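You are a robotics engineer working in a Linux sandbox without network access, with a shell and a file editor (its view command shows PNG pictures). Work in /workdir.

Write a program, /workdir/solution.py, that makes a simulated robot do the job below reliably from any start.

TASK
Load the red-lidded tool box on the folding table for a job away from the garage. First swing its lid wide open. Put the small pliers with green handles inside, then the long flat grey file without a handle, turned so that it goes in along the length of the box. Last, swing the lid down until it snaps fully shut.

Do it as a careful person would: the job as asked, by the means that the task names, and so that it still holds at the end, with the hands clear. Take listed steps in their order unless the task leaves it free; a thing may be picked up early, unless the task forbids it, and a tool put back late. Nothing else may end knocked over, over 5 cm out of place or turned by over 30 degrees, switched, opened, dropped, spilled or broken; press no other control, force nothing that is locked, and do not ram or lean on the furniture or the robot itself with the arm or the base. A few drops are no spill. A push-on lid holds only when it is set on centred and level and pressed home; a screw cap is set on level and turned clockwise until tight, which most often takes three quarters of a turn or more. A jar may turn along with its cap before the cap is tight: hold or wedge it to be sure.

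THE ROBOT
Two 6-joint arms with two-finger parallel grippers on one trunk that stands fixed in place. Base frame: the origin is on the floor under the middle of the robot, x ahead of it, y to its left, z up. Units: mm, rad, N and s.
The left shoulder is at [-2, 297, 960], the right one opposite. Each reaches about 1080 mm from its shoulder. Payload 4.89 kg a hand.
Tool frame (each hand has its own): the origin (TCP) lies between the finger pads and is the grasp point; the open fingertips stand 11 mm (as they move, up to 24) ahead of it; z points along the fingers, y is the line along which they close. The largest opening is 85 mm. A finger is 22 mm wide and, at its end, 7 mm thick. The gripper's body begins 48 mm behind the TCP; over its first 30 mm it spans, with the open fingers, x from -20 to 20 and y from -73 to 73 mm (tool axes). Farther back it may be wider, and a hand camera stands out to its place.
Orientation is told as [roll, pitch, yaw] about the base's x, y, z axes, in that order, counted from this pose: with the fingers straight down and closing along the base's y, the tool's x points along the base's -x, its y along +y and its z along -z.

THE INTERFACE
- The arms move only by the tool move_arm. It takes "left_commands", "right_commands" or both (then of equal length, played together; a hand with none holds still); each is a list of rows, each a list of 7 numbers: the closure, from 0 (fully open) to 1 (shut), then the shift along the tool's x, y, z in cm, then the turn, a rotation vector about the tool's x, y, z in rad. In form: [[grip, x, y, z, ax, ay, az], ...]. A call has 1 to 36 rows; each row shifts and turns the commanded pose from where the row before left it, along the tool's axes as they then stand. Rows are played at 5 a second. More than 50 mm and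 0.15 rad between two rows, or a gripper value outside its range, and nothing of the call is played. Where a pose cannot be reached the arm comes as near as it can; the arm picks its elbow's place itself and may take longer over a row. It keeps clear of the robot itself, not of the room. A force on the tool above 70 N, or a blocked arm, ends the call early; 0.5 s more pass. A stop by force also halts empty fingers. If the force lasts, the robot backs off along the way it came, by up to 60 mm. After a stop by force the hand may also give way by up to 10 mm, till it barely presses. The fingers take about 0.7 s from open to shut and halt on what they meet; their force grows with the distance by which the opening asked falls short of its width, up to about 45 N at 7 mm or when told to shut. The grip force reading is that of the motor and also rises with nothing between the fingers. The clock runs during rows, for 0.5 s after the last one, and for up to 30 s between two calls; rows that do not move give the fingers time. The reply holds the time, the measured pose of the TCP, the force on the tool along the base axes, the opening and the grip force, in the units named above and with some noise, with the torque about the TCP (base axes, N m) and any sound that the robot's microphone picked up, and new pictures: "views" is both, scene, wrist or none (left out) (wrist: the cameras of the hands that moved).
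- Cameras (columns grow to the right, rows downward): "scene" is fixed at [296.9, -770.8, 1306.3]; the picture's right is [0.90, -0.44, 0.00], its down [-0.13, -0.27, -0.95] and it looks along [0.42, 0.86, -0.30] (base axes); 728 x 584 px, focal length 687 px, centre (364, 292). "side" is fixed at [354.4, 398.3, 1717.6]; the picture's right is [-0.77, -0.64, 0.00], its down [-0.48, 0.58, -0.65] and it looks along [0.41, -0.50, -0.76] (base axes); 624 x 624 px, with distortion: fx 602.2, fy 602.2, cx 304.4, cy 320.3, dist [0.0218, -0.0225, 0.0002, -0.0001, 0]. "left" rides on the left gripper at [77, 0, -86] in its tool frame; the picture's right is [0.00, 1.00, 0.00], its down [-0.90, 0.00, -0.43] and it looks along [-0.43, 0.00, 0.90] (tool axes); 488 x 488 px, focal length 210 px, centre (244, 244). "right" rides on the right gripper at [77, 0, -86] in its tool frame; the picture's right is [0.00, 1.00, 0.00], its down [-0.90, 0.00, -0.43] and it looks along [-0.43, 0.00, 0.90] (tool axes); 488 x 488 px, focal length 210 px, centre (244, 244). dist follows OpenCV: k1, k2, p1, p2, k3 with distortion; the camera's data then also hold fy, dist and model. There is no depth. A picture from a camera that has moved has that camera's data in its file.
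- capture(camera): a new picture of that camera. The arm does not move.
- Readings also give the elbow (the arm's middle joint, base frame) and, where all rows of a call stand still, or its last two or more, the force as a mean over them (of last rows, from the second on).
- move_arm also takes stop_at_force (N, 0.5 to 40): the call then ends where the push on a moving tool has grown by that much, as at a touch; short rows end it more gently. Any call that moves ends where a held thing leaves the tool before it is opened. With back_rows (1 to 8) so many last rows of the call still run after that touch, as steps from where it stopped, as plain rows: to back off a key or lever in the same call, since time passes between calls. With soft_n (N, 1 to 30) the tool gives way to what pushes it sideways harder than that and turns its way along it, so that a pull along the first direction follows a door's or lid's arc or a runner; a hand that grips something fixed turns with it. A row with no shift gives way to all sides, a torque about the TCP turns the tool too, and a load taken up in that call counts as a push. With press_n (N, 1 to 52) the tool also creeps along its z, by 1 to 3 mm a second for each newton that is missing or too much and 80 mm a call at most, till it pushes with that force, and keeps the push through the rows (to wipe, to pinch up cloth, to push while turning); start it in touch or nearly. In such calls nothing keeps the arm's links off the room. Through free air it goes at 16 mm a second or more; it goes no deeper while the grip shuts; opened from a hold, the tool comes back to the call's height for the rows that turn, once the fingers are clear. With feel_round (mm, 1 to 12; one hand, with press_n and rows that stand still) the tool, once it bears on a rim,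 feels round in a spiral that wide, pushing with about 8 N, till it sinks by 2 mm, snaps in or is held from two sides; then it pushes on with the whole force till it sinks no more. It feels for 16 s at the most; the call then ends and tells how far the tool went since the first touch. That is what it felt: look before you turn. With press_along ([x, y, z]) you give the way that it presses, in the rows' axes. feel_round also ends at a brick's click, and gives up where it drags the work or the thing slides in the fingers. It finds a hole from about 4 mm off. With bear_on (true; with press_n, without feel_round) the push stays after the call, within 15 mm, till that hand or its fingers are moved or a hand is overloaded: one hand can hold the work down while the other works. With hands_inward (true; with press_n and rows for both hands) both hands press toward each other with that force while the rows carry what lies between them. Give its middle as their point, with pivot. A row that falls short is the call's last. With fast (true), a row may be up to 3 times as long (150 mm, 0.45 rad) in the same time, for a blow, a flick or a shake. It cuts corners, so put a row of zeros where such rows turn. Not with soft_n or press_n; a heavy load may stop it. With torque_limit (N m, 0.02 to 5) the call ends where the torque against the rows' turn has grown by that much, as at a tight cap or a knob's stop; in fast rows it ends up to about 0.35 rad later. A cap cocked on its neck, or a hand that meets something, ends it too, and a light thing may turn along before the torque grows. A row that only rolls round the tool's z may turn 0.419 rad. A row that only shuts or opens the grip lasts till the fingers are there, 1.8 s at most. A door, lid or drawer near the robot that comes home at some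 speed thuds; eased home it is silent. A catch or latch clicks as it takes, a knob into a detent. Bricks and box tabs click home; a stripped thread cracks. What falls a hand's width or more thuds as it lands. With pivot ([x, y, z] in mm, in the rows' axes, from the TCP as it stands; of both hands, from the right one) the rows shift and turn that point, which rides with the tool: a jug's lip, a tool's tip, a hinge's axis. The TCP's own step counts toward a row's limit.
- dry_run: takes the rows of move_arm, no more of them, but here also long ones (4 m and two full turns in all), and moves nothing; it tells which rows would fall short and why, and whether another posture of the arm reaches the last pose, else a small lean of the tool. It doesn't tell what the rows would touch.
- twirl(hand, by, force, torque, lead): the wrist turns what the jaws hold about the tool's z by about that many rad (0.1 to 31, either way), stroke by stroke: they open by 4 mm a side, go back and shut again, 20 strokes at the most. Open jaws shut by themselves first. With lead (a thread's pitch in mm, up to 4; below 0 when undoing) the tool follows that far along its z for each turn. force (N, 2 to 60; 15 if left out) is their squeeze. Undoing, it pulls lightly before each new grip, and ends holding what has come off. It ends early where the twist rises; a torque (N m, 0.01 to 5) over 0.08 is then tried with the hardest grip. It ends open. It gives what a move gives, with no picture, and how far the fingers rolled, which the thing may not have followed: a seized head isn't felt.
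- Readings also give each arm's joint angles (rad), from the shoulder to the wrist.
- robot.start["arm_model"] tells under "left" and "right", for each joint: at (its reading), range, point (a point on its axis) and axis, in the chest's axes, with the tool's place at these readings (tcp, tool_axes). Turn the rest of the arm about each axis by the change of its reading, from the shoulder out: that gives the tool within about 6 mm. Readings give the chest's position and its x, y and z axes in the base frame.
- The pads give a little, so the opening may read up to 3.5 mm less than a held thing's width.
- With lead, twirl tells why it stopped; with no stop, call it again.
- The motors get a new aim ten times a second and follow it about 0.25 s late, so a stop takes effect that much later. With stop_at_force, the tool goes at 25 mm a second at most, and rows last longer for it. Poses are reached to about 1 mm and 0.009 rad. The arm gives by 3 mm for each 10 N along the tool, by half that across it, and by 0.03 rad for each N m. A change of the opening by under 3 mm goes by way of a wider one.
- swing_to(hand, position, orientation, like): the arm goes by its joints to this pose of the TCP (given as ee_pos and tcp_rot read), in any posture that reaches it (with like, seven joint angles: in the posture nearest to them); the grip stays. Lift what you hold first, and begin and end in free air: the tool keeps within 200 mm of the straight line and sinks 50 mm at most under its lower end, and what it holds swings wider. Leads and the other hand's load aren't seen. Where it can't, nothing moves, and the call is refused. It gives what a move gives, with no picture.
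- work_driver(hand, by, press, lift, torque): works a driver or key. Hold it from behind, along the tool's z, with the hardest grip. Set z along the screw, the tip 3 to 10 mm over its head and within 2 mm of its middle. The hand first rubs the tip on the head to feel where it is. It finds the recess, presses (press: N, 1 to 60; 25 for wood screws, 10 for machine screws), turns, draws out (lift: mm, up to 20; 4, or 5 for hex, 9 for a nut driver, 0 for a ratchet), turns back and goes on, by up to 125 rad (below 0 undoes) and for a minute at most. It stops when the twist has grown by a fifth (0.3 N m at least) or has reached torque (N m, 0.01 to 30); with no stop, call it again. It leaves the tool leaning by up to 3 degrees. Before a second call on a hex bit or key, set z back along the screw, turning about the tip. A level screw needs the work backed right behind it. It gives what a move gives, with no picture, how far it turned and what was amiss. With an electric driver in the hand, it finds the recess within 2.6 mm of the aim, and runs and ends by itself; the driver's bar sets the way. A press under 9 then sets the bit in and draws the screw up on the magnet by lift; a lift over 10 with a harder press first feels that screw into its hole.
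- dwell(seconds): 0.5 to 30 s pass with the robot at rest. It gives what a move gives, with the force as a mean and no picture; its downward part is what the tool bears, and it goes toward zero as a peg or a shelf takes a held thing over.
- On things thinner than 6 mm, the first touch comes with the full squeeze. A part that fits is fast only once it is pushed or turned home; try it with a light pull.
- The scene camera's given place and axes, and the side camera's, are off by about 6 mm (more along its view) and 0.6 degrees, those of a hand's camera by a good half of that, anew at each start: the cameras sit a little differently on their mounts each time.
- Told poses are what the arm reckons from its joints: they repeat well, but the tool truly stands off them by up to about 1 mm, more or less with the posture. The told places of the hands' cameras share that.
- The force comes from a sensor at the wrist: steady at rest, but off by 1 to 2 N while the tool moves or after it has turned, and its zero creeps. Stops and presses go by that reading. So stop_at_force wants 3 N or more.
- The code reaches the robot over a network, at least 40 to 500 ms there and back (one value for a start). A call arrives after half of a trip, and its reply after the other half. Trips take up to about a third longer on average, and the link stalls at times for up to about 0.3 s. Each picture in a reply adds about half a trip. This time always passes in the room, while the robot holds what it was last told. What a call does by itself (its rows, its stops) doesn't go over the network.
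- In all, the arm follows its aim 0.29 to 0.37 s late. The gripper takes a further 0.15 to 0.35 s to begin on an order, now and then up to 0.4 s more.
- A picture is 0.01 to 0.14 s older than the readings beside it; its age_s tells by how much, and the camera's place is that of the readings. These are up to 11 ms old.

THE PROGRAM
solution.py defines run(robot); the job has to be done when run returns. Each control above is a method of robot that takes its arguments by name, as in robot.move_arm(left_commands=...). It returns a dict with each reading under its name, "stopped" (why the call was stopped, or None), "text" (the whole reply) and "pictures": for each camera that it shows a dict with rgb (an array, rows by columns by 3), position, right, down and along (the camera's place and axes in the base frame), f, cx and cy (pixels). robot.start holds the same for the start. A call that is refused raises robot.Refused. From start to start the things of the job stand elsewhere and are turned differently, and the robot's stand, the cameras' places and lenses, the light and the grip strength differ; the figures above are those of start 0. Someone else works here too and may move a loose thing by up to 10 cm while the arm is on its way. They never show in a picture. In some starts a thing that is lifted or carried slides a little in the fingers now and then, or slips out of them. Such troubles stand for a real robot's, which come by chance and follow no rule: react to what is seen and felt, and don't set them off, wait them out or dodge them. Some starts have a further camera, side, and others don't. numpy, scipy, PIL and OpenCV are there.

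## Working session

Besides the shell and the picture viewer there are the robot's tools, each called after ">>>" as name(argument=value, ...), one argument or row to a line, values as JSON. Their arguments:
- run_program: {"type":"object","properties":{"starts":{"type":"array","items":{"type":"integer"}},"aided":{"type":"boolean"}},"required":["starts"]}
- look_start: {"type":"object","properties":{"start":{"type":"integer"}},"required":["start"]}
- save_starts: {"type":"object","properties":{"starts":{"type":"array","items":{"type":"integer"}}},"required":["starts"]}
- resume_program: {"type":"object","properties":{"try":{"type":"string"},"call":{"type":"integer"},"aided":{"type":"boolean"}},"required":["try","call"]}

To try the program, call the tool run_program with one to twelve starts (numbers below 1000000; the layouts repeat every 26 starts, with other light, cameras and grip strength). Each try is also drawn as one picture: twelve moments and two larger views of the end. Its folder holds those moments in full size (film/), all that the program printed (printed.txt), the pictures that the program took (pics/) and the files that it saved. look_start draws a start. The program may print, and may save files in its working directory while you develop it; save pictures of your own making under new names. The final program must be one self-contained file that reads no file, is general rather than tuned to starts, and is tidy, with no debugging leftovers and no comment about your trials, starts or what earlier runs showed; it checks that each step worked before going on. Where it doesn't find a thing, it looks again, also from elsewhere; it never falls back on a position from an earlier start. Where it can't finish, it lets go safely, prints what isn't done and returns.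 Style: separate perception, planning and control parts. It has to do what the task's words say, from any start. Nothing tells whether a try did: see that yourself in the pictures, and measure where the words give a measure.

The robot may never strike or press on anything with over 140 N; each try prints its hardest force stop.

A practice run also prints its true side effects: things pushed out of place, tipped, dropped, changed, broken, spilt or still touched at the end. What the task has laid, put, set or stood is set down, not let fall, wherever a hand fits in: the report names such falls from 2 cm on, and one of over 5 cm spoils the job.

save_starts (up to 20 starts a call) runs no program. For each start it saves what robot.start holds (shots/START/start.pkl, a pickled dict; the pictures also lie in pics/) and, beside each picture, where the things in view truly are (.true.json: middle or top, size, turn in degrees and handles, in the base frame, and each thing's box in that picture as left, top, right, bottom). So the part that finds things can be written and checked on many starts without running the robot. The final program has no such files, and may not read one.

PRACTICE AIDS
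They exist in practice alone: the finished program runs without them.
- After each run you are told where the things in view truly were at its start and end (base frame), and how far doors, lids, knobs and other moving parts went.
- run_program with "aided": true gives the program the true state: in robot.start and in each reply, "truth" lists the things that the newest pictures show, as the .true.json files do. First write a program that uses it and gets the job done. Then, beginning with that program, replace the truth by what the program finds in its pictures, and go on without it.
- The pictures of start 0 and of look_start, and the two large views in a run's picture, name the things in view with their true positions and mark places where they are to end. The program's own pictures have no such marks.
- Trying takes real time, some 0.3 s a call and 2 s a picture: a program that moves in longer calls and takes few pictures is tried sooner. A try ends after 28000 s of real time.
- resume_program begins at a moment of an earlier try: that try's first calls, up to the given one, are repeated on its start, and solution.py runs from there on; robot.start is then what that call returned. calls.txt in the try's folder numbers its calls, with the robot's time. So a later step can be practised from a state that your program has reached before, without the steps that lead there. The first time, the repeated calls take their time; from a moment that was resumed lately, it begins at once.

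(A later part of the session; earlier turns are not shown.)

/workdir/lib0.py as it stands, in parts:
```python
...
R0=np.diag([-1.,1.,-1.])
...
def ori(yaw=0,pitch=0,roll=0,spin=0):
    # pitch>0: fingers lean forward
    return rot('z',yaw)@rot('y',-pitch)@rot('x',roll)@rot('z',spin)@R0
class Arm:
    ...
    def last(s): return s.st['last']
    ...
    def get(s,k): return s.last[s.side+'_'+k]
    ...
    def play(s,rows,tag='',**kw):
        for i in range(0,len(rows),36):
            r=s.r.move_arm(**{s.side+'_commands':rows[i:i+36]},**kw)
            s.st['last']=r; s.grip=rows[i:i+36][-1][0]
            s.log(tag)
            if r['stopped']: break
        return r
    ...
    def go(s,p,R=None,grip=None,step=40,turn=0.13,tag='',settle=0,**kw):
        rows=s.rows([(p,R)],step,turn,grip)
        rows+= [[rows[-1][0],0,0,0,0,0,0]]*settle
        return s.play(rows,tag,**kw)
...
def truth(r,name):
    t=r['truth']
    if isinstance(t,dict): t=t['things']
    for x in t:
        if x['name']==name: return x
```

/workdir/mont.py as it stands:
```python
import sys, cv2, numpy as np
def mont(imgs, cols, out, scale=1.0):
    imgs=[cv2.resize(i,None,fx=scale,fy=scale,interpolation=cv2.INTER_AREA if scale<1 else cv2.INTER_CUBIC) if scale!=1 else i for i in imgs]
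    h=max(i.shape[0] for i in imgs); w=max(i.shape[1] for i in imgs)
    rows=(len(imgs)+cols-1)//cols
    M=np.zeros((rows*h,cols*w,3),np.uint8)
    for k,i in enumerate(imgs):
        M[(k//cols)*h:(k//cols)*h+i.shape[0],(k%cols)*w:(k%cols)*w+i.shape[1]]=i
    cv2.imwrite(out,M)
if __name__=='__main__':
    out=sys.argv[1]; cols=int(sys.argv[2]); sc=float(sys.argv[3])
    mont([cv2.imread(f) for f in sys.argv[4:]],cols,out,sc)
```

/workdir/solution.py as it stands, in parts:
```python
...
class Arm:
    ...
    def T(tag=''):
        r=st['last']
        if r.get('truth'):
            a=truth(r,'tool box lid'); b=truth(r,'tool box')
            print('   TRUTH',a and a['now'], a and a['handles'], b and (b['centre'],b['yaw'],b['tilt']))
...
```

```bash
cd /workdir && sed -i 's/if not l.startswith((.left_.,.right_.,.chest.,.clock.))/if not l.startswith(("left","right","chest","clock"))/' lib0.py && cut -c1-170 runs/004_start0/printed.txt | head -30; ls runs/004_start0/pics | tail -8; cd runs/004_start0/pics; python3 /workdir/mont.py /workdir/v/a.png 2 1.0 $(ls *scene.png | tail -2)
```

```text
 t=2.5 right p=[597.5, -102.4, 990.2] r=[0.005, -0.787, -0.005] F=[2.0, 0.7, 0.2] T=[-0.13, 0.23, -0.02] o=0.0 g=32.6 st=None ["right joints allow a turn about the tool's
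 t=4.8 right p=[670.0, -102.4, 852.4] r=[-0.004, -1.22, 0.004] F=[3.7, 2.0, 0.2] T=[-0.17, 0.21, -0.21] o=0.0 g=31.9 st=None ["right joints allow a turn about the tool's 
 t=8.6 right p=[694.6, -102.5, 852.8] r=[-0.004, -1.22, 0.004] F=[-0.8, -0.2, 1.0] T=[-0.01, 0.13, 0.04] o=0.0 g=32.6 st=stopped in row 14 (right hand): the force on the 
   TRUTH -0.0 [[718.0, -102.0, 870.0]] ([825.0, -102.0, 802.0], -90.0, 0)
touch [ 720.91848091 -102.49072603  854.88266099]
 t=10.4 right p=[692.3, -102.4, 852.8] r=[-0.004, -1.22, 0.004] F=[-0.1, -0.2, 0.8] T=[0.0, 0.12, 0.03] o=0.0 g=32.4 st=None ["right joints allow a turn about the tool's 
 t=11.9 right p=[692.1, -102.4, 858.7] r=[-0.004, -1.22, 0.005] F=[-0.6, 0.0, 0.2] T=[-0.01, 0.01, -0.01] o=0.0 g=32.2 st=None ["right joints allow a turn about the tool'
tip [ 718.41845847 -102.36440756  860.78266099]
   TRUTH -0.0 [[718.0, -102.0, 870.0]] ([825.0, -102.0, 802.0], -90.0, 0)
 t=13.5 right p=[692.2, -102.2, 860.5] r=[0.009, -1.232, -0.007] F=[-0.6, -0.1, 0.6] T=[0.0, 0.07, 0.02] o=0.0 g=32.3 st=None ["right joints allow a turn about the tool's
tip [ 718.49155342 -102.1680415   862.89858238]
   TRUTH -0.0 [[718.0, -102.0, 870.0]] ([825.0, -102.0, 802.0], -90.0, 0)
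 t=15.1 right p=[691.5, -103.0, 862.1] r=[-0.004, -1.218, 0.005] F=[-0.8, 0.3, -0.2] T=[-0.01, 0.0, 0.05] o=0.0 g=35.2 st=None ["right joints allow a turn about the tool'
tip [ 717.8225711  -102.96438699  864.13002024]
   TRUTH -0.0 [[718.0, -102.0, 870.0]] ([825.0, -102.0, 802.0], -90.0, 0)
 t=16.7 right p=[691.9, -102.5, 864.7] r=[-0.004, -1.217, 0.003] F=[-2.1, -2.2, -3.3] T=[0.04, 0.08, 0.05] o=0.0 g=34.8 st=None ["right joints allow a turn about the tool
tip [ 718.22460653 -102.51702612  866.70369681]
   TRUTH 0.6 [[718.0, -102.0, 873.0]] ([826.0, -102.0, 802.0], -90.0, 0)
 t=18.3 right p=[692.2, -102.6, 867.0] r=[0.009, -1.227, -0.007] F=[-1.1, -0.4, -2.8] T=[0.02, 0.06, 0.06] o=0.0 g=35.4 st=None ["right joints allow a turn about the tool
tip [ 718.50321736 -102.56812315  869.26709952]
   TRUTH 1.3 [[719.0, -102.0, 875.0]] ([826.0, -102.0, 802.0], -90.0, 0)
 t=19.9 right p=[692.1, -102.3, 868.6] r=[-0.016, -1.22, 0.007] F=[-0.8, -0.6, -3.1] T=[0.04, 0.06, 0.09] o=0.0 g=34.6 st=None ["right joints allow a turn about the tool'
tip [ 718.41764604 -102.49976649  870.68365067]
   TRUTH 1.6 [[719.0, -102.0, 877.0]] ([826.0, -102.0, 802.0], -90.0, 0)
 t=21.5 right p=[692.2, -102.5, 870.9] r=[0.007, -1.222, -0.005] F=[-0.7, -0.3, -2.2] T=[0.01, 0.15, 0.0] o=0.0 g=35.0 st=None ["right joints allow a turn about the tool'
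tip [ 718.51422841 -102.46357151  873.03542874]
   TRUTH 2.3 [[719.0, -102.0, 879.0]] ([826.0, -102.0, 802.0], -90.0, 0)
 t=23.1 right p=[692.1, -102.5, 872.5] r=[0.007, -1.222, -0.005] F=[-0.6, -0.2, -3.0] T=[0.02, 0.03, 0.0] o=0.0 g=35.3 st=None ["right joints allow a turn about the tool'
tip [ 718.41422841 -102.46357151  874.63542874]
   TRUTH 2.7 [[719.0, -102.0, 881.0]] ([826.0, -102.0, 802.0], -90.0, 0)
022_right.json
022_right.png
022_scene.json
022_scene.png
023_right.json
023_right.png
023_scene.json
023_scene.png
```

View /workdir/v/a.png

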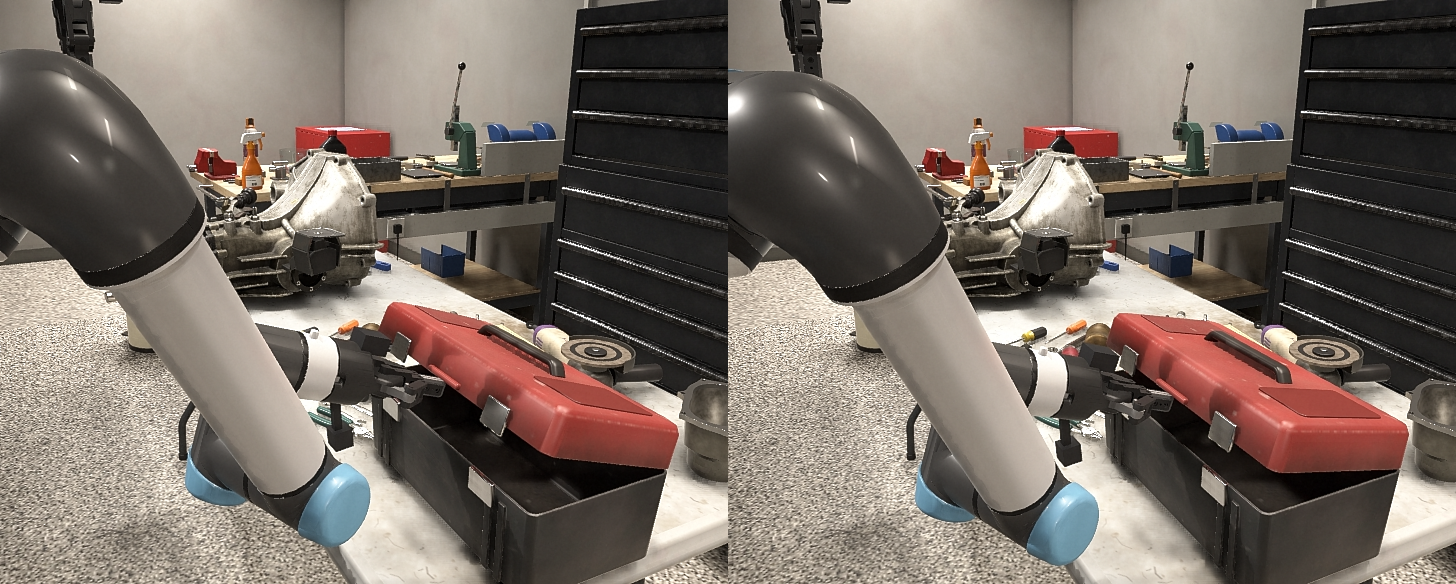

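```bash
cd /workdir && cat >> lib0.py <<'E'
def tipz(w):
    s=0.656-(85-w)/2/57.15
    return 11+57.15*(np.sqrt(1-s*s)-0.755)*13/13.8
def wrows(arm,way,step=20,turn=0.1):
    # way: list of (pos,R,grip)
    p,R,g=arm.pos,arm.R,arm.grip; out=[]
    for q,Q,G in way:
        q=np.array(q,float); w=Ro.from_matrix(R.T@Q).as_rotvec()
        n=max(1,int(np.ceil(max(np.linalg.norm(q-p)/step,np.linalg.norm(w)/turn))))
        d=(q-p)/n; dR=Ro.from_rotvec(w/n).as_matrix()
        for i in range(n):
            out.append([g+(G-g)*(i+1)/n]+list(R.T@d/10)+list(w/n)); R=R@dR
        p=q; g=G
    return [[float(v) for v in r] for r in out]
def TT(st):
    r=st['last']
    if r.get('truth'):
        a=truth(r,'tool box lid'); b=truth(r,'tool box')
        print('   TRUTH',a and a['now'], a and a['pivot'], b and (b['centre'],b['yaw'],b['tilt']))
E
cat > e3.py <<'E'
def run(robot):
    st={'last':robot.start}
    L=Arm(robot,'left',st); R=Arm(robot,'right',st)
    lid=truth(robot.start,'tool box lid'); pv=np.array(lid['pivot'])
    def pose(phi,a,anchor,t,n,w):
        # the lower finger's tip lies t beyond the anchor (lid frame u,v) and n above it
        f=np.radians(phi); eu=np.array([-np.cos(f),0,np.sin(f)]); ev=np.array([np.sin(f),0,np.cos(f)])
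        Q=ori(0,90-phi+a,0,90)
        tip=pv+anchor[0]*eu+anchor[1]*ev+Q[:,2]*t-Q[:,1]*n
        return tip-Q@np.array([0,w/2,tipz(w)]),Q,1-w/85
    def do(way,tag,settle=2,step=12,**kw):
        rows=wrows(R,way,step); rows+=[[rows[-1][0],0,0,0,0,0,0]]*settle
        R.play(rows,tag,**kw); TT(st)
    tab=(220,2); rim=(207,0)
    do([pose(0,-25,tab,-80,-10,85)],'pre',step=40)
    do([pose(0,-25,(220,-10),0,0,85)],'near',views='both')
    do([pose(0,-25,(195,-10),0,0,85)],'touch',step=2,settle=0,stop_at_force=3)
    tip=R.pos+R.R@np.array([0,42.5,11]); print('tip',tip)
    do([pose(0,-25,(212.5,-10),0,0,85)],'back')
    do([pose(0,-25,tab,8,0,85),pose(4,-26,tab,8,0,85)],'lift',step=3,views='wrist')
    do([pose(p,-26-(p-4)/2,tab,8,0,85) for p in (6,8,10,12)],'lift12',step=6,views='both')
    do([pose(12,-30,tab,28,0,85)],'insert',step=4,views='both')
    do([pose(p,-30+(p-12)*90/48,rim,14,0,85) for p in np.arange(20,37,2)],'36',views='both')
    do([pose(p,-30+(p-12)*90/48,rim,14,0,85) for p in np.arange(38,61,2)],'60',views='both')
    do([pose(60,60,rim,13,0,w) for w in (75,65,55,45,35,28,22)],'narrow',settle=4,views='both')
    do([pose(60,60,rim,13,0,16)[:2]+(1-10/85,)],'pinch',settle=5,views='both')
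    for e in (75,90,102):
        do([pose(p,60,rim,13,0,16)[:2]+(1-10/85,) for p in np.arange(e-12,e+1,3)],str(e),views='both')
        print(R.get('joint angles'))
    do([pose(102,60,rim,13,0,16)[:2]+(1-40/85,)],'release',settle=5,views='both')
    do([pose(102,60,rim,-80,-12,40)],'away',views='both')
    R.go([700,-102,1100],ori(0,0),views='both',settle=2)
    R.go([720,-102,1000],ori(0,20),views='both',settle=2)
    robot.capture(camera='side')
E
cat lib0.py e3.py > solution.py
```

```text
(no output)
```

>>> run_program(
  starts=[0],
  aided=true,
)

```text
start 0: the program ran to its end; ended at 54 s after 19 calls; force stops 0; side effects: none; picture: runs/005_start0/film.png
truly, at the start (base frame, mm): tool box lid middle [823.0, -102.0, 907.0], turned to -0.0 degrees (shut 0.0, open 105.0); small pliers middle [722.0, 163.0, 746.0], turned 113.0 degrees; tool box middle [825.0, -102.0, 802.0], turned -90.0 degrees; flat file middle [625.0, 55.0, 742.0], turned -95.0 degrees
truly, at the end (base frame, mm): tool box lid middle [1000.0, -104.0, 958.0], turned to 105.0 degrees (shut 0.0, open 105.0); small pliers middle [722.0, 163.0, 746.0], turned 113.0 degrees; tool box middle [826.0, -103.0, 802.0], turned -90.0 degrees; flat file middle [625.0, 55.0, 742.0], turned -95.0 degrees; small pliers handle middle [732.0, 179.0, 746.0], turned to 0.0 degrees (shut 0.0, open -28.0); flange gasket middle [966.0, 48.0, 740.0], turned 180.0 degrees; cover gasket middle [1001.0, 10.0, 741.0], turned -180.0 degrees; eleven millimetre spanner middle [745.0, 208.0, 744.0], turned -72.0 degrees; fifteen millimetre spanner middle [788.0, 189.0, 745.0], turned 110.0 degrees; thirteen millimetre spanner middle [835.0, 180.0, 744.0], turned 92.0 degrees
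truly, parts that move: tool box lid turns from 0 (shut) to 105 (open) degrees: -0 at the start, -0 to 105 on the way, 105 at the end; small pliers handle turns from 0 (shut) to -28 (open) degrees: 0 at the start, 0 to 0 on the way, 0 at the end; circlip pliers handle turns from 0 (shut) to -28 (open) degrees: -0 at the start, -0 to -0 on the way, -0 at the end; grinding disc turns from 0 (shut) to 360 (open) degrees: -0 at the start, -0 to -0 on the way, -0 at the end
[825.0, -102.0, 802.0], -90.0, 0)
insert t=20.4 right p=[756.7, -101.6, 932.5] r=[-0.836, -0.003, 1.571] F=[-3.3, 0.0, -2.8] T=[0.1, -0.03, 0.09] o=85.3 g=0.1 st=None []
   TRUTH 9.7 [940.0, -102.0, 865.0] ([834.0, -102.0, 802.0], -90.0, 0)
36 t=24.3 right p=[782.3, -102.3, 1025.3] r=[-1.204, 0.0, 1.576] F=[-0.1, 0.0, -1.6] T=[-0.02, 0.02, -0.01] o=85.3 g=0.8 st=None []
   TRUTH 35.6 [940.0, -102.0, 865.0] ([835.0, -102.0, 802.0], -90.0, 0)
60 t=28.3 right p=[831.4, -102.2, 1086.8] r=[-1.573, 0.002, 1.566] F=[2.2, 0.6, -3.9] T=[-0.02, -0.04, 0.07] o=85.3 g=0.6 st=None []
   TRUTH 60.9 [940.0, -102.0, 865.0] ([834.0, -102.0, 802.0], -90.0, 0)
narrow t=31.7 right p=[815.8, -101.7, 1055.5] r=[-1.567, 0.0, 1.574] F=[0.5, -0.8, 0.0] T=[-0.01, 0.11, 0.11] o=22.3 g=0.1 st=None []
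   TRUTH 61.1 [931.0, -102.0, 865.0] ([825.0, -102.0, 802.0], -90.0, 0)
pinch t=34.0 right p=[816.8, -101.5, 1052.1] r=[-1.569, 0.001, 1.569] F=[1.7, 0.8, 0.3] T=[0.02, 0.05, 0.01] o=13.3 g=19.9 st=None []
   TRUTH 61.7 [931.0, -102.0, 865.0] ([825.0, -102.0, 802.0], -90.0, 0)
75 t=36.6 right p=[869.3, -102.2, 1074.9] r=[-1.314, 0.0, 1.569] F=[2.3, 1.9, -3.8] T=[-0.08, -0.03, 0.02] o=13.3 g=19.7 st=None []
   TRUTH 76.6 [931.0, -103.0, 865.0] ([825.0, -103.0, 802.0], -90.0, 0)
[0.3, 0.77, 0.0, 1.412, 3.484, 1.862, -1.492]
90 t=39.1 right p=[924.9, -102.0, 1084.1] r=[-1.044, 0.002, 1.569] F=[0.6, 1.8, -9.2] T=[-0.14, -0.08, 0.0] o=13.7 g=20.3 st=None []
   TRUTH 91.6 [931.0, -103.0, 865.0] ([825.0, -103.0, 802.0], -90.0, 0)
[0.267, 0.78, 0.0, 1.161, 2.969, 1.803, -1.435]
102 t=41.6 right p=[971.0, -102.5, 1081.2] r=[-0.84, 0.0, 1.571] F=[-0.7, 0.3, -12.0] T=[0.1, 0.12, -0.19] o=13.3 g=20.2 st=None []
   TRUTH 104.0 [931.0, -103.0, 866.0] ([825.0, -103.0, 802.0], -90.0, 1)
[0.241, 0.887, 0.0, 0.834, 2.546, 1.749, -1.408]
release t=44.0 right p=[971.0, -101.9, 1081.7] r=[-0.84, 0.0, 1.571] F=[-0.5, -0.5, -1.0] T=[0.09, -0.15, 0.03] o=40.0 g=0.0 st=None []
   TRUTH 105.0 [932.0, -104.0, 865.0] ([826.0, -103.0, 802.0], -90.0, 0)
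away t=47.1 right p=[903.6, -102.6, 1142.0] r=[-0.836, -0.005, 1.572] F=[-0.1, 0.1, -0.5] T=[0.04, -0.06, -0.02] o=40.0 g=0.0 st=None []
   TRUTH 105.0 [932.0, -104.0, 865.0] ([826.0, -103.0, 802.0], -90.0, 0)
 t=51.5 right p=[699.4, -101.8, 1100.2] r=[-0.005, 0.002, 0.0] F=[-2.1, -3.3, 0.3] T=[0.68, -0.15, -0.19] o=40.0 g=0.1 st=None []
 t=53.6 right p=[720.6, -101.8, 1000.4] r=[0.003, -0.351, -0.002] F=[-1.0, -1.9, 0.5] T=[0.44, 0.04, -0.07] o=40.0 g=0.1 st=None []
```

```bash
cd /workdir && cut -c1-190 runs/005_start0/printed.txt | head -14; cd runs/005_start0/pics; ls *png | tr '\n' ' '; python3 /workdir/mont.py /workdir/v/a.png 4 0.85 $(ls *right.png | sed -n '3,8p;12p;14p;15p;16p'); python3 /workdir/mont.py /workdir/v/b.png 3 0.75 $(ls *scene.png | sed -n '4p;5p;8p;11p;13p') $(ls *side.png | tail -1)
```

```text
pre t=5.1 right p=[642.2, -102.1, 935.5] r=[-1.138, 0.0, 1.571] F=[2.5, 1.9, -0.4] T=[-0.29, -0.06, -0.08] o=85.3 g=0.1 st=None []
   TRUTH -0.0 [931.0, -102.0, 865.0] ([825.0, -102.0, 802.0], -90.0, 0)
near t=8.0 right p=[719.8, -102.1, 897.5] r=[-1.129, -0.005, 1.569] F=[2.1, 1.7, 0.0] T=[-0.3, -0.01, -0.03] o=85.3 g=0.1 st=None []
   TRUTH -0.0 [931.0, -102.0, 865.0] ([825.0, -102.0, 802.0], -90.0, 0)
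touch t=10.4 right p=[729.5, -102.3, 897.2] r=[-1.133, -0.002, 1.569] F=[0.1, -0.3, -0.3] T=[0.02, -0.02, 0.02] o=85.3 g=0.5 st=stopped in row 7 (right hand): the force on the tool changed b
   TRUTH -0.0 [930.0, -102.0, 866.0] ([825.0, -102.0, 802.0], -90.0, 0)
tip [ 721.44508925 -102.19922038  854.04495098]
back t=11.9 right p=[726.1, -101.7, 898.3] r=[-1.134, -0.002, 1.569] F=[0.2, -0.3, -0.3] T=[0.02, -0.03, 0.03] o=85.3 g=0.0 st=None []
   TRUTH -0.0 [931.0, -102.0, 865.0] ([825.0, -102.0, 802.0], -90.0, 0)
lift t=14.8 right p=[730.6, -101.9, 920.5] r=[-1.049, 0.002, 1.574] F=[0.9, -0.2, -2.6] T=[0.1, 0.03, 0.02] o=85.3 g=0.3 st=None []
   TRUTH 3.9 [931.0, -102.0, 865.0] ([825.0, -102.0, 802.0], -90.0, 0)
lift12 t=17.8 right p=[742.6, -102.2, 946.3] r=[-0.839, 0.004, 1.569] F=[-1.0, 0.7, -3.2] T=[0.06, -0.12, -0.04] o=85.3 g=0.9 st=None []
   TRUTH 11.8 [931.0, -102.0, 865.0] ([825.0, -102.0, 802.0], -90.0, 0)
insert t=20.4 right p=[756.7, -101.6, 932.5] r=[-0.836, -0.003, 1.571] F=[-3.3, 0.0, -2.8] T=[0.1, -0.03, 0.09] o=85.3 g=0.1 st=None []
000_left.png 000_right.png 000_scene.png 000_side.png 003_right.png 003_scene.png 006_right.png 008_right.png 008_scene.png 009_right.png 009_scene.png 010_right.png 010_scene.png 011_right.png 011_scene.png 012_right.png 012_scene.png 013_right.png 013_scene.png 014_right.png 014_scene.png 015_right.png 015_scene.png 016_right.png 016_scene.png 017_right.png 017_scene.png 018_right.png 018_scene.png 019_right.png 019_scene.png 020_right.png 020_scene.png 021_side.png 
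```

View /workdir/v/a.png

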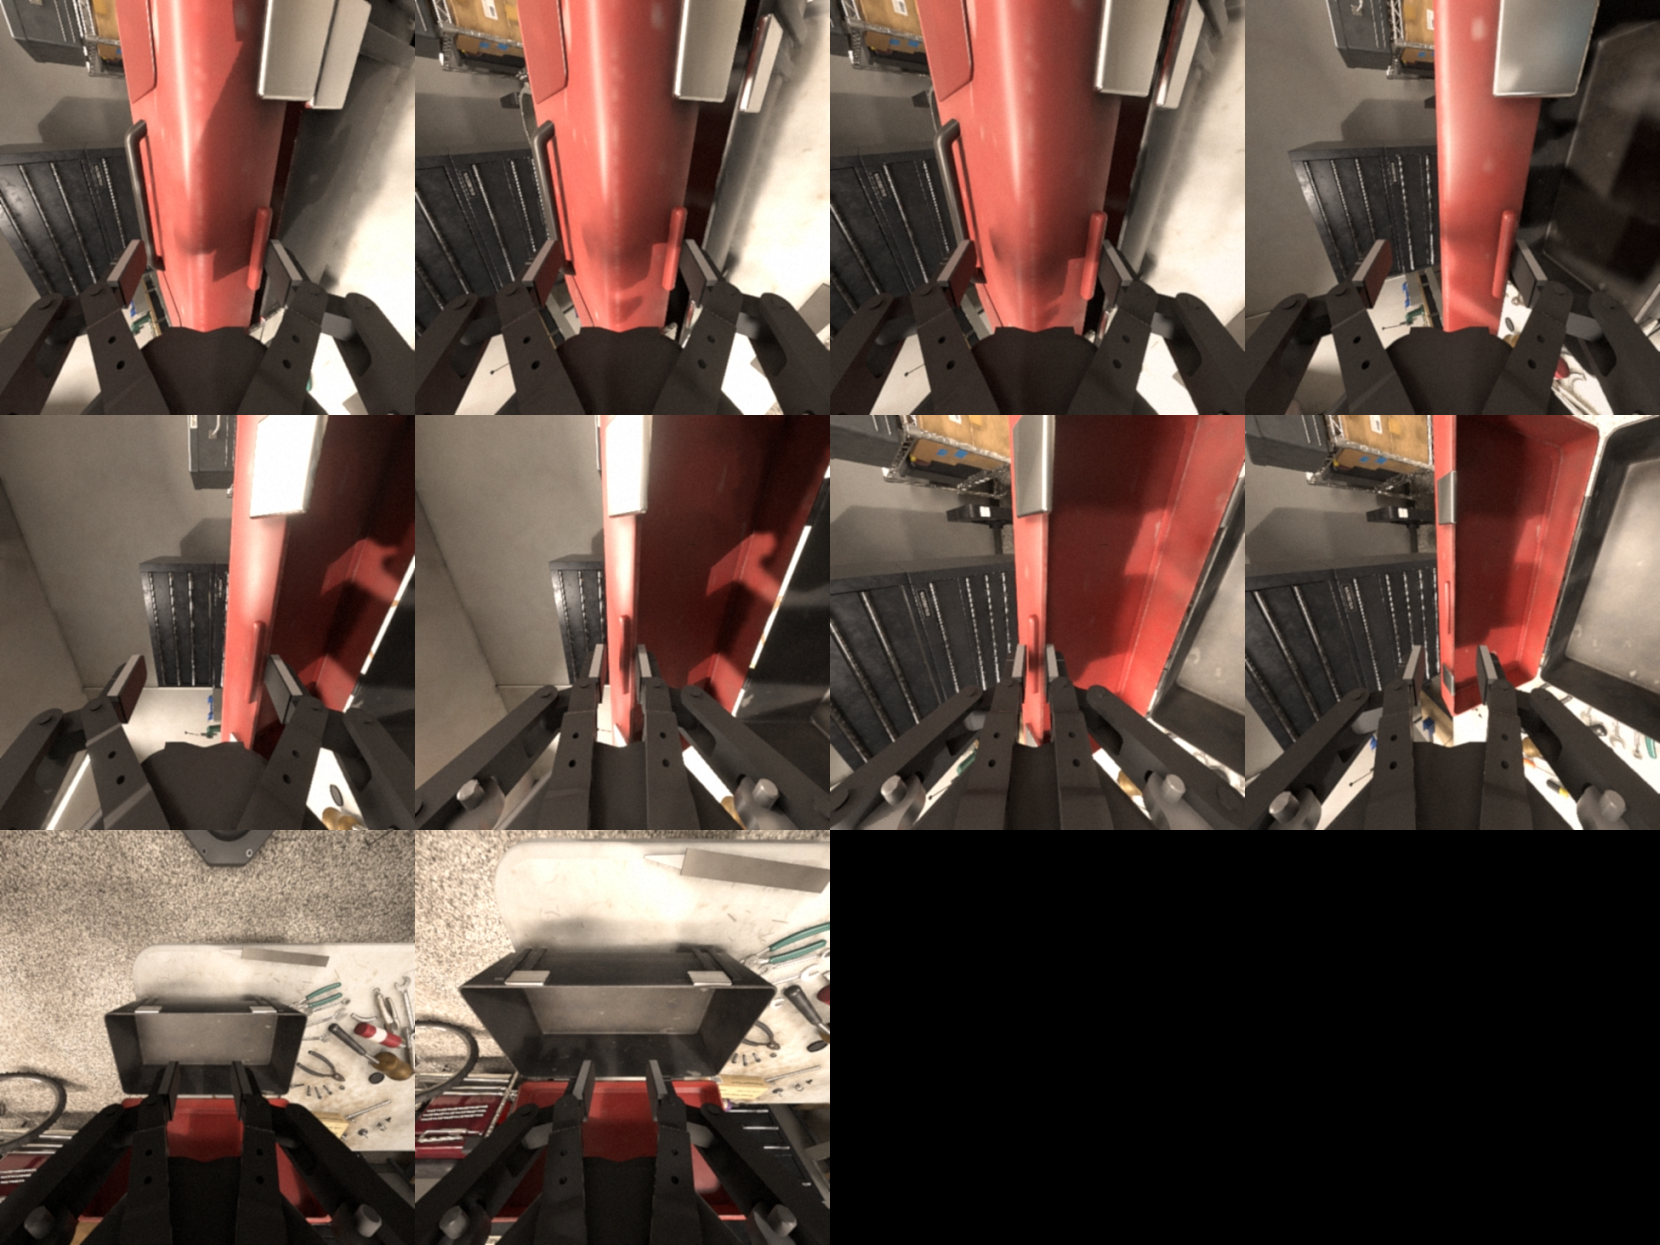

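View /workdir/v/b.png

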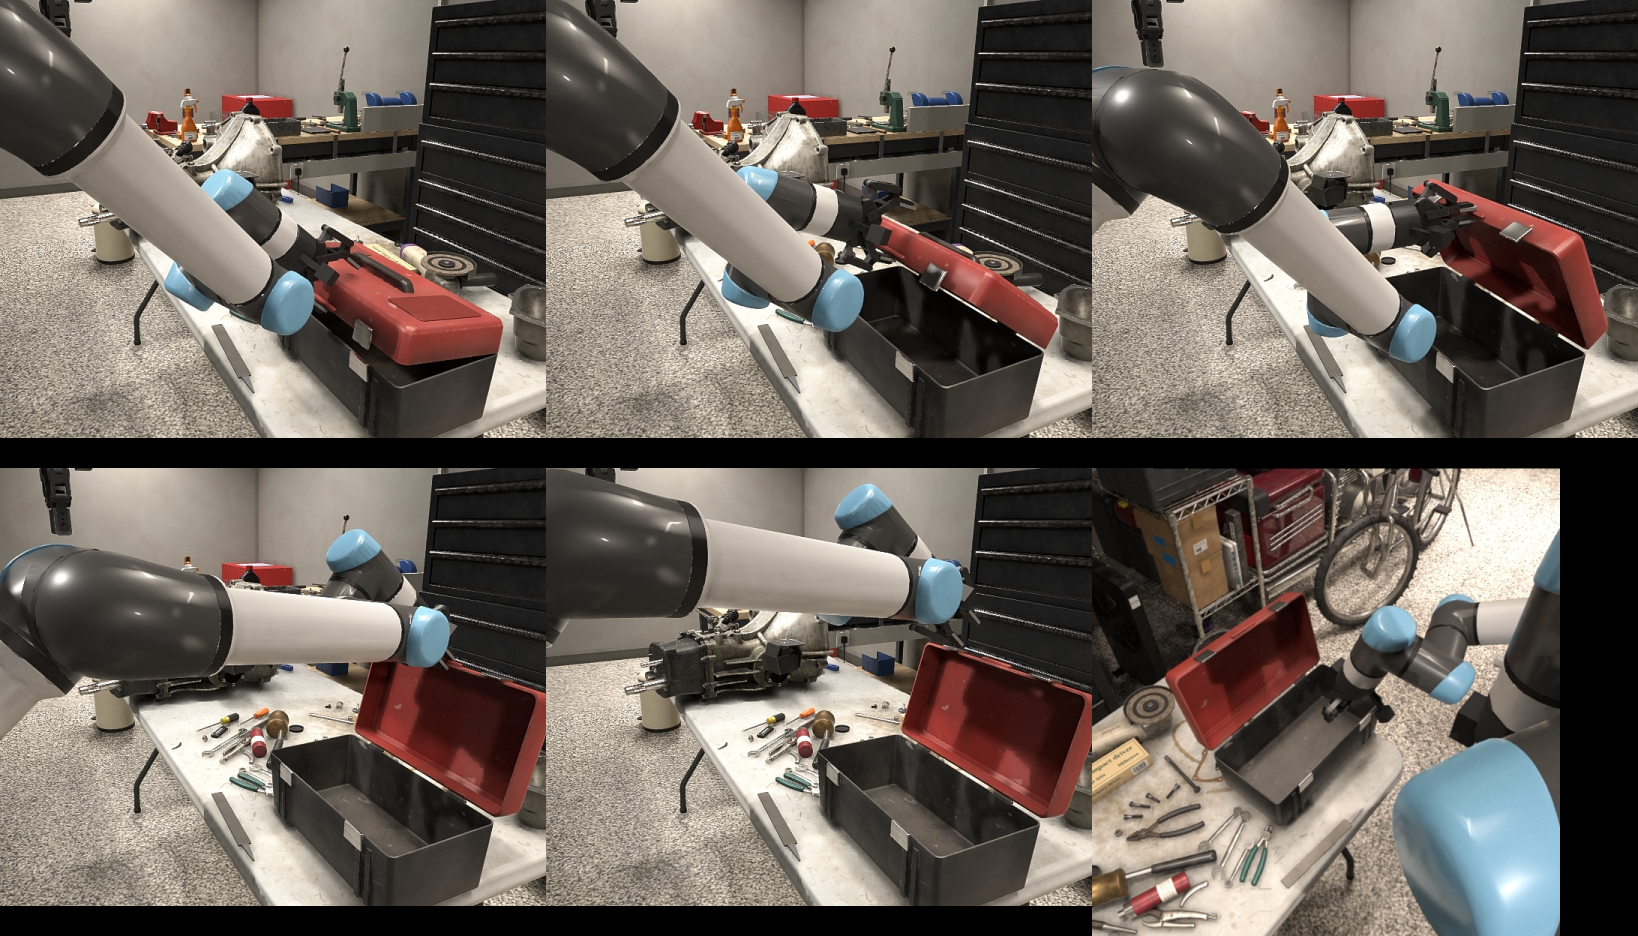

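```bash
cd /workdir && cat >> lib0.py <<'E'
class Arm2(Arm):
    def __init__(s,*a):
        super().__init__(*a); s.sync()
    def sync(s): s.cp=s.mpos; s.cR=s.mR
    @property
    def mpos(s): return np.array(s.last[s.side+'_ee_pos'],float)
    @property
    def mR(s): return Ro.from_euler('xyz',s.last[s.side+'_tcp_rot']).as_matrix()@R0
    @property
    def pos(s): return s.cp
    @property
    def R(s): return s.cR
    def play(s,rows,tag='',**kw):
        for i in range(0,len(rows),36):
            r=s.r.move_arm(**{s.side+'_commands':rows[i:i+36]},**(kw if i+36>=len(rows) else {**kw,'views':'none'}))
            s.st['last']=r; s.grip=rows[i:i+36][-1][0]
            for w in rows[i:i+36]:
                s.cp=s.cp+s.cR@np.array(w[1:4])*10; s.cR=s.cR@Ro.from_rotvec(w[4:]).as_matrix()
            s.log(tag)
            if r['stopped']: s.sync(); break
        return r
    def log(s,tag=''):
        r=s.last
        extra=[l for l in r['text'].split('\n') if not l.startswith(('left','right','chest','clock'))]
        e=np.round(s.mpos-s.cp,1); w=np.round(Ro.from_matrix(s.mR@s.cR.T).as_rotvec()*1000)
        print(f"{tag} t={r['clock']} p={s.get('ee_pos')} e={e} {w} F={s.get('force')} o={s.get('opening')} g={s.get('grasp_force')} {r['stopped'] or ''} {extra or ''}")
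E
cat > e4.py <<'E'
def run(robot):
    st={'last':robot.start}
    L=Arm2(robot,'left',st); R=Arm2(robot,'right',st)
    lid=truth(robot.start,'tool box lid'); pv=np.array(lid['pivot'])
    def pose(phi,a,anchor,t,n,w):
        f=np.radians(phi); eu=np.array([-np.cos(f),0,np.sin(f)]); ev=np.array([np.sin(f),0,np.cos(f)])
        Q=ori(0,90-phi+a,0,90)
        tip=pv+anchor[0]*eu+anchor[1]*ev+Q[:,2]*t-Q[:,1]*n
        return tip-Q@np.array([0,w/2,tipz(w)]),Q,1-w/85
    def do(way,tag,settle=1,step=12,**kw):
        kw.setdefault('views','wrist')
        rows=wrows(R,way,step); rows+=[[rows[-1][0],0,0,0,0,0,0]]*settle
        R.play(rows,tag,**kw); TT(st)
    tab=(220,2); rim=(207,-0.5)
    def W(a): return float(np.interp(a,[12,20,30,45,60],[85,62,42,28,22]))
    do([pose(0,-20,tab,-80,-10,85)],'pre',step=40)
    do([pose(0,-20,(212.5,-10),0,0,85)],'back')
    do([pose(0,-20,tab,8.5,0,85),pose(4,-20,tab,8.5,0,85)],'lift',step=3)
    do([pose(p,-20,tab,8.5,0,85) for p in np.arange(7,56,3)],'lift55')
    do([pose(55,-20,tab,24,0,85)],'insert',step=3)
    do([pose(55,a,rim,11,0,W(a)) for a in np.arange(-5,31,2.5)],'roll30')
    do([pose(55,a,rim,11,0,W(a)) for a in np.arange(33,61,3)],'roll60')
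    G=1-10/85
    do([pose(55,60,rim,11,0,15)[:2]+(G,)],'pinch',settle=4)
    for e in (70,85,101):
        do([pose(p,60,rim,11,0,15)[:2]+(G,) for p in np.arange(e-12,e+1,3)],str(e))
    do([pose(101,60,rim,11,0,15)[:2]+(1-32/85,)],'release',settle=4)
    do([pose(105,60,rim,-50,-8,32)],'away')
    do([pose(105,60,rim,11,-8,32)],'in',step=6)
    do([pose(105,60,rim,11,0,15)[:2]+(G,)],'pinch',settle=4)
    do([pose(p,60,rim,11,0,15)[:2]+(G,) for p in np.arange(103,54,-3)],'55')
    do([pose(55,60,rim,11,0,22)],'loose',settle=3)
    do([pose(55,a,rim,11,0,W(a)) for a in np.arange(57,29,-3)],'roll30')
    do([pose(55,a,rim,11,0,W(a)) for a in np.arange(27.5,-11,-2.5)]+[pose(55,-20,tab,24,0,85)],'roll-20')
    do([pose(p,-20,tab,24,0,85) for p in np.arange(52,11,-3)],'13')
    do([pose(13,-20,tab,8,0,85)],'withdraw',step=3)
    do([pose(p,-20,tab,8,0,85) for p in np.arange(12,3,-1)],'4')
    do([pose(p,-20,tab,8,0,85) for p in np.arange(3.5,-2.6,-0.5)],'0')
    do([pose(0,-20,tab,-50,-10,85)],'away')
    R.go([700,-102,1000],ori(0,0),grip=1,views='wrist')
    R.go([750,-102,950],ori(0,0),views='wrist')
    R.go([750,-102,930],ori(0,0),stop_at_force=5,step=2,views='wrist'); TT(st)
    R.go(R.pos-[0,0,10],ori(0,0),stop_at_force=25,step=1,views='wrist'); TT(st)
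    R.go([700,-102,1100],ori(0,0),views='both'); TT(st)
E
cat lib0.py e4.py > solution.py
```

```text
(no output)
```

>>> run_program(
  starts=[0],
  aided=true,
)

```text
start 0: the program ran to its end; ended at 91 s after 29 calls; force stops 0; side effects: none; picture: runs/006_start0/film.png
truly, at the start (base frame, mm): tool box lid middle [823.0, -102.0, 907.0], turned to -0.0 degrees (shut 0.0, open 105.0); small pliers middle [722.0, 163.0, 746.0], turned 113.0 degrees; tool box middle [825.0, -102.0, 802.0], turned -90.0 degrees; flat file middle [625.0, 55.0, 742.0], turned -95.0 degrees
truly, at the end (base frame, mm): tool box lid middle [790.0, -104.0, 907.0], turned to -0.0 degrees (shut 0.0, open 105.0); small pliers middle [722.0, 163.0, 746.0], turned 113.0 degrees; tool box middle [791.0, -104.0, 802.0], turned -90.0 degrees; flat file middle [625.0, 55.0, 742.0], turned -95.0 degrees
truly, parts that move: tool box lid turns from 0 (shut) to 105 (open) degrees: -0 at the start, -0 to 105 on the way, -0 at the end; small pliers handle turns from 0 (shut) to -28 (open) degrees: 0 at the start, 0 to 0 on the way, 0 at the end; circlip pliers handle turns from 0 (shut) to -28 (open) degrees: -0 at the start, -0 to -0 on the way, -0 at the end; grinding disc turns from 0 (shut) to 360 (open) degrees: -0 at the start, -0 to -0 on the way, -0 at the end
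3.0, -103.0, 801.0], -90.0, 0)
loose t=54.2 p=[797.3, -102.8, 1044.6] e=[-0.8 -0.8  0.5] [-2.  0.  1.] F=[2.1, 1.2, 0.2] o=22.7 g=0.2  
   TRUTH 55.0 [909.0, -103.0, 864.0] ([803.0, -103.0, 802.0], -90.0, 0)
roll30 t=57.4 p=[810.2, -102.3, 1058.1] e=[-0.5 -0.3  0.1] [-2.  1. -2.] F=[1.9, 1.7, -1.4] o=42.5 g=0.2  
   TRUTH 58.7 [907.0, -103.0, 864.0] ([801.0, -102.0, 802.0], -90.0, 0)
roll-20 t=62.2 p=[850.9, -102.5, 1044.9] e=[ 0.  -0.5  0.1] [-2.  3. -2.] F=[1.0, 1.2, -1.0] o=83.5 g=0.2  
   TRUTH 61.7 [907.0, -103.0, 864.0] ([801.0, -102.0, 802.0], -90.0, 0)
13 t=66.2 p=[750.3, -102.6, 944.8] e=[-0.8 -0.6 -0.2] [-2. -3.  2.] F=[-0.5, 1.3, -1.0] o=83.9 g=1.7  
   TRUTH 16.6 [907.0, -103.0, 864.0] ([801.0, -102.0, 802.0], -90.0, 0)
withdraw t=68.6 p=[738.1, -102.4, 953.2] e=[ 0.4 -0.4 -0.5] [ 0. -3.  2.] F=[2.0, 2.4, -2.2] o=83.5 g=1.0  
   TRUTH 16.9 [907.0, -103.0, 865.0] ([801.0, -102.0, 802.0], -90.0, 0)
4 t=71.6 p=[726.0, -102.4, 921.8] e=[-0.2 -0.4 -0.6] [-2. -2.  0.] F=[-0.2, 1.2, -2.2] o=83.9 g=2.2  
   TRUTH 6.7 [907.0, -103.0, 864.0] ([801.0, -102.0, 802.0], -90.0, 0)
0 t=75.4 p=[720.5, -102.6, 903.6] e=[-0.6 -0.6  4.8] [2. 2. 2.] F=[-0.9, 2.2, 9.9] o=83.5 g=0.1  
   TRUTH 3.5 [907.0, -103.0, 864.0] ([801.0, -102.0, 801.0], -90.0, 0)
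away t=77.6 p=[665.6, -102.4, 918.3] e=[ 0.8 -0.4 -0.1] [ 2. -3.  0.] F=[2.3, 1.7, 0.4] o=83.5 g=0.0  ['heard: click']
   TRUTH -0.0 [881.0, -101.0, 865.0] ([775.0, -101.0, 802.0], -90.0, 0)
 t=81.6 p=[700.9, -102.9, 1000.5] e=[ 0.9 -0.9  0.5] [-0. -2. -1.] F=[-0.1, -0.5, 0.1] o=0.0 g=32.2  
 t=83.0 p=[750.5, -102.3, 950.2] e=[ 0.5 -0.3  0.2] [ 0. -0. -0.] F=[-0.6, 0.0, 0.3] o=0.0 g=32.4  
 t=85.4 p=[750.4, -102.6, 942.7] e=[ 0.4 -0.6 12.7] [-0. -2.  0.] F=[0.9, -0.2, 1.2] o=0.0 g=34.7 stopped in row 7 (right hand): the force on the tool changed by as much as was asked; the commanded pose now lies on the row's line, as far along as the tool got ["stopped in row 7 (right hand): the force on the tool changed by as much as was asked; the commanded pose now lies on the row's line, as far along as the tool got"]
   TRUTH -0.0 [897.0, -105.0, 865.0] ([791.0, -104.0, 802.0], -90.0, 0)
 t=88.4 p=[750.4, -102.6, 942.6] e=[0.  0.  9.9] [ 0. -2.  0.] F=[-2.6, -1.7, 18.9] o=0.0 g=35.2  
   TRUTH -0.0 [897.0, -105.0, 864.0] ([791.0, -104.0, 801.0], -90.0, 0)
 t=90.4 p=[699.5, -102.0, 1099.4] e=[-0.5 -0.  -0.6] [ 0. -3.  0.] F=[-0.2, 0.5, -1.4] o=0.0 g=32.4  
   TRUTH -0.0 [897.0, -105.0, 865.0] ([791.0, -104.0, 802.0], -90.0, 0)
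```

```bash
cd /workdir; cat $(ls -d runs/* | tail -1)/printed.txt | cut -c1-260
```

```text
pre t=5.1 p=[636.2, -102.5, 928.6] e=[-0.4 -0.5 -0.1] [ 0.  2. -4.] F=[2.3, 2.0, 0.1] o=85.3 g=0.0  
   TRUTH -0.0 [931.0, -102.0, 865.0] ([825.0, -102.0, 802.0], -90.0, 0)
back t=7.9 p=[723.1, -102.8, 899.3] e=[ 0.4 -0.8  0.6] [ 2.  2. -4.] F=[2.2, 1.8, 0.3] o=85.3 g=0.1  
   TRUTH -0.0 [931.0, -102.0, 865.0] ([825.0, -102.0, 802.0], -90.0, 0)
lift t=10.9 p=[726.7, -102.4, 922.1] e=[ 0.  -0.4 -0.1] [-1. -6. -4.] F=[1.6, 2.5, -2.5] o=85.3 g=0.7  
   TRUTH 4.0 [931.0, -102.0, 865.0] ([825.0, -102.0, 802.0], -90.0, 0)
lift55 t=15.5 p=[846.4, -102.5, 1059.6] e=[-0.5 -0.5 -0.2] [ 2. -3. -2.] F=[1.0, 1.4, -1.3] o=85.3 g=0.6  
   TRUTH 54.8 [931.0, -103.0, 865.0] ([825.0, -102.0, 802.0], -90.0, 0)
insert t=17.9 p=[850.7, -102.5, 1044.8] e=[-0.2 -0.5  0. ] [ 2. -3. -2.] F=[0.9, 1.8, -0.9] o=85.3 g=0.6  
   TRUTH 54.6 [931.0, -103.0, 865.0] ([825.0, -102.0, 802.0], -90.0, 0)
roll30 t=22.5 p=[810.4, -102.0, 1057.3] e=[-0.3  0.  -0.7] [ 0. -1.  0.] F=[2.4, 1.2, 0.0] o=42.5 g=0.5  
   TRUTH 55.1 [931.0, -102.0, 865.0] ([825.0, -102.0, 802.0], -90.0, 0)
roll60 t=26.4 p=[799.2, -102.5, 1041.5] e=[ 1.1 -0.5 -2.6] [-2.  2.  0.] F=[5.2, 2.8, -4.3] o=22.7 g=2.0  
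   TRUTH 53.9 [927.0, -103.0, 865.0] ([822.0, -102.0, 802.0], -90.0, 0)
pinch t=29.0 p=[799.2, -102.8, 1038.9] e=[ 1.1 -0.8 -1.7] [-2.  2.  1.] F=[5.3, 0.4, 1.0] o=13.3 g=17.6  
   TRUTH 55.0 [924.0, -103.0, 865.0] ([819.0, -103.0, 802.0], -90.0, 0)
70 t=31.2 p=[849.0, -102.1, 1066.8] e=[ 0.9 -0.1 -2.2] [-2.  0. -2.] F=[4.8, 2.0, -7.2] o=13.3 g=17.0  
   TRUTH 71.7 [918.0, -102.0, 865.0] ([812.0, -102.0, 802.0], -90.0, 0)
85 t=34.3 p=[903.5, -102.6, 1083.7] e=[-0.2 -0.6  0.2] [-0. -4. -2.] F=[3.2, 3.6, -10.6] o=13.0 g=15.4  
   TRUTH 91.7 [906.0, -102.0, 871.0] ([802.0, -102.0, 804.0], -90.0, 2)
101 t=36.8 p=[964.2, -101.8, 1083.5] e=[-0.8  0.2  0.9] [ 2. -4. -2.] F=[1.5, 2.7, -10.7] o=13.3 g=16.7  
   TRUTH 104.9 [921.0, -102.0, 874.0] ([818.0, -101.0, 806.0], -90.0, 3)
release t=40.1 p=[964.3, -102.1, 1083.1] e=[-0.7 -0.1  0.5] [ 2. -4. -2.] F=[1.8, 1.4, -0.2] o=32.0 g=0.1  
   TRUTH 105.0 [927.0, -102.0, 865.0] ([821.0, -101.0, 802.0], -90.0, 0)
away t=42.3 p=[937.5, -102.6, 1122.7] e=[-0.5 -0.6  0.2] [ 0.  2. -2.] F=[2.5, 2.1, -1.1] o=32.0 g=0.1  
   TRUTH 105.0 [927.0, -102.0, 865.0] ([821.0, -101.0, 802.0], -90.0, 0)
in t=45.7 p=[980.9, -102.3, 1080.0] e=[-0.2 -0.3  0.7] [ 0.  2. -2.] F=[2.1, 2.0, 0.0] o=32.0 g=0.0  
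   TRUTH 105.0 [927.0, -102.0, 865.0] ([821.0, -101.0, 802.0], -90.0, 0)
pinch t=47.8 p=[978.6, -102.3, 1077.1] e=[-1.5 -0.3 -2.6] [-0.  1.  2.] F=[-0.6, 1.6, -0.7] o=13.7 g=21.0  
   TRUTH 105.0 [930.0, -102.0, 865.0] ([823.0, -102.0, 803.0], -90.0, 0)
55 t=52.4 p=[794.5, -102.2, 1048.7] e=[-3.6 -0.2  8.1] [ -2. -21.   1.] F=[-2.0, 2.7, 10.5] o=13.0 g=18.6  
   TRUTH 61.0 [909.0, -103.0, 864.0] ([803.0, -103.0, 801.0], -90.0, 0)
loose t=54.2 p=[797.3, -102.8, 1044.6] e=[-0.8 -0.8  0.5] [-2.  0.  1.] F=[2.1, 1.2, 0.2] o=22.7 g=0.2  
   TRUTH 55.0 [909.0, -103.0, 864.0] ([803.0, -103.0, 802.0], -90.0, 0)
roll30 t=57.4 p=[810.2, -102.3, 1058.1] e=[-0.5 -0.3  0.1] [-2.  1. -2.] F=[1.9, 1.7, -1.4] o=42.5 g=0.2  
   TRUTH 58.7 [907.0, -103.0, 864.0] ([801.0, -102.0, 802.0], -90.0, 0)
roll-20 t=62.2 p=[850.9, -102.5, 1044.9] e=[ 0.  -0.5  0.1] [-2.  3. -2.] F=[1.0, 1.2, -1.0] o=83.5 g=0.2  
   TRUTH 61.7 [907.0, -103.0, 864.0] ([801.0, -102.0, 802.0], -90.0, 0)
13 t=66.2 p=[750.3, -102.6, 944.8] e=[-0.8 -0.6 -0.2] [-2. -3.  2.] F=[-0.5, 1.3, -1.0] o=83.9 g=1.7  
   TRUTH 16.6 [907.0, -103.0, 864.0] ([801.0, -102.0, 802.0], -90.0, 0)
withdraw t=68.6 p=[738.1, -102.4, 953.2] e=[ 0.4 -0.4 -0.5] [ 0. -3.  2.] F=[2.0, 2.4, -2.2] o=83.5 g=1.0  
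   TRUTH 16.9 [907.0, -103.0, 865.0] ([801.0, -102.0, 802.0], -90.0, 0)
4 t=71.6 p=[726.0, -102.4, 921.8] e=[-0.2 -0.4 -0.6] [-2. -2.  0.] F=[-0.2, 1.2, -2.2] o=83.9 g=2.2  
   TRUTH 6.7 [907.0, -103.0, 864.0] ([801.0, -102.0, 802.0], -90.0, 0)
0 t=75.4 p=[720.5, -102.6, 903.6] e=[-0.6 -0.6  4.8] [2. 2. 2.] F=[-0.9, 2.2, 9.9] o=83.5 g=0.1  
   TRUTH 3.5 [907.0, -103.0, 864.0] ([801.0, -102.0, 801.0], -90.0, 0)
away t=77.6 p=[665.6, -102.4, 918.3] e=[ 0.8 -0.4 -0.1] [ 2. -3.  0.] F=[2.3, 1.7, 0.4] o=83.5 g=0.0  ['heard: click']
   TRUTH -0.0 [881.0, -101.0, 865.0] ([775.0, -101.0, 802.0], -90.0, 0)
 t=81.6 p=[700.9, -102.9, 1000.5] e=[ 0.9 -0.9  0.5] [-0. -2. -1.] F=[-0.1, -0.5, 0.1] o=0.0 g=32.2  
 t=83.0 p=[750.5, -102.3, 950.2] e=[ 0.5 -0.3  0.2] [ 0. -0. -0.] F=[-0.6, 0.0, 0.3] o=0.0 g=32.4  
 t=85.4 p=[750.4, -102.6, 942.7] e=[ 0.4 -0.6 12.7] [-0. -2.  0.] F=[0.9, -0.2, 1.2] o=0.0 g=34.7 stopped in row 7 (right hand): the force on the tool changed by as much as was asked; the commanded pose now lies on the row's line, as far along as the tool got 
   TRUTH -0.0 [897.0, -105.0, 865.0] ([791.0, -104.0, 802.0], -90.0, 0)
 t=88.4 p=[750.4, -102.6, 942.6] e=[0.  0.  9.9] [ 0. -2.  0.] F=[-2.6, -1.7, 18.9] o=0.0 g=35.2  
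   TRUTH -0.0 [897.0, -105.0, 864.0] ([791.0, -104.0, 801.0], -90.0, 0)
 t=90.4 p=[699.5, -102.0, 1099.4] e=[-0.5 -0.  -0.6] [ 0. -3.  0.] F=[-0.2, 0.5, -1.4] o=0.0 g=32.4  
   TRUTH -0.0 [897.0, -105.0, 865.0] ([791.0, -104.0, 802.0], -90.0, 0)
```

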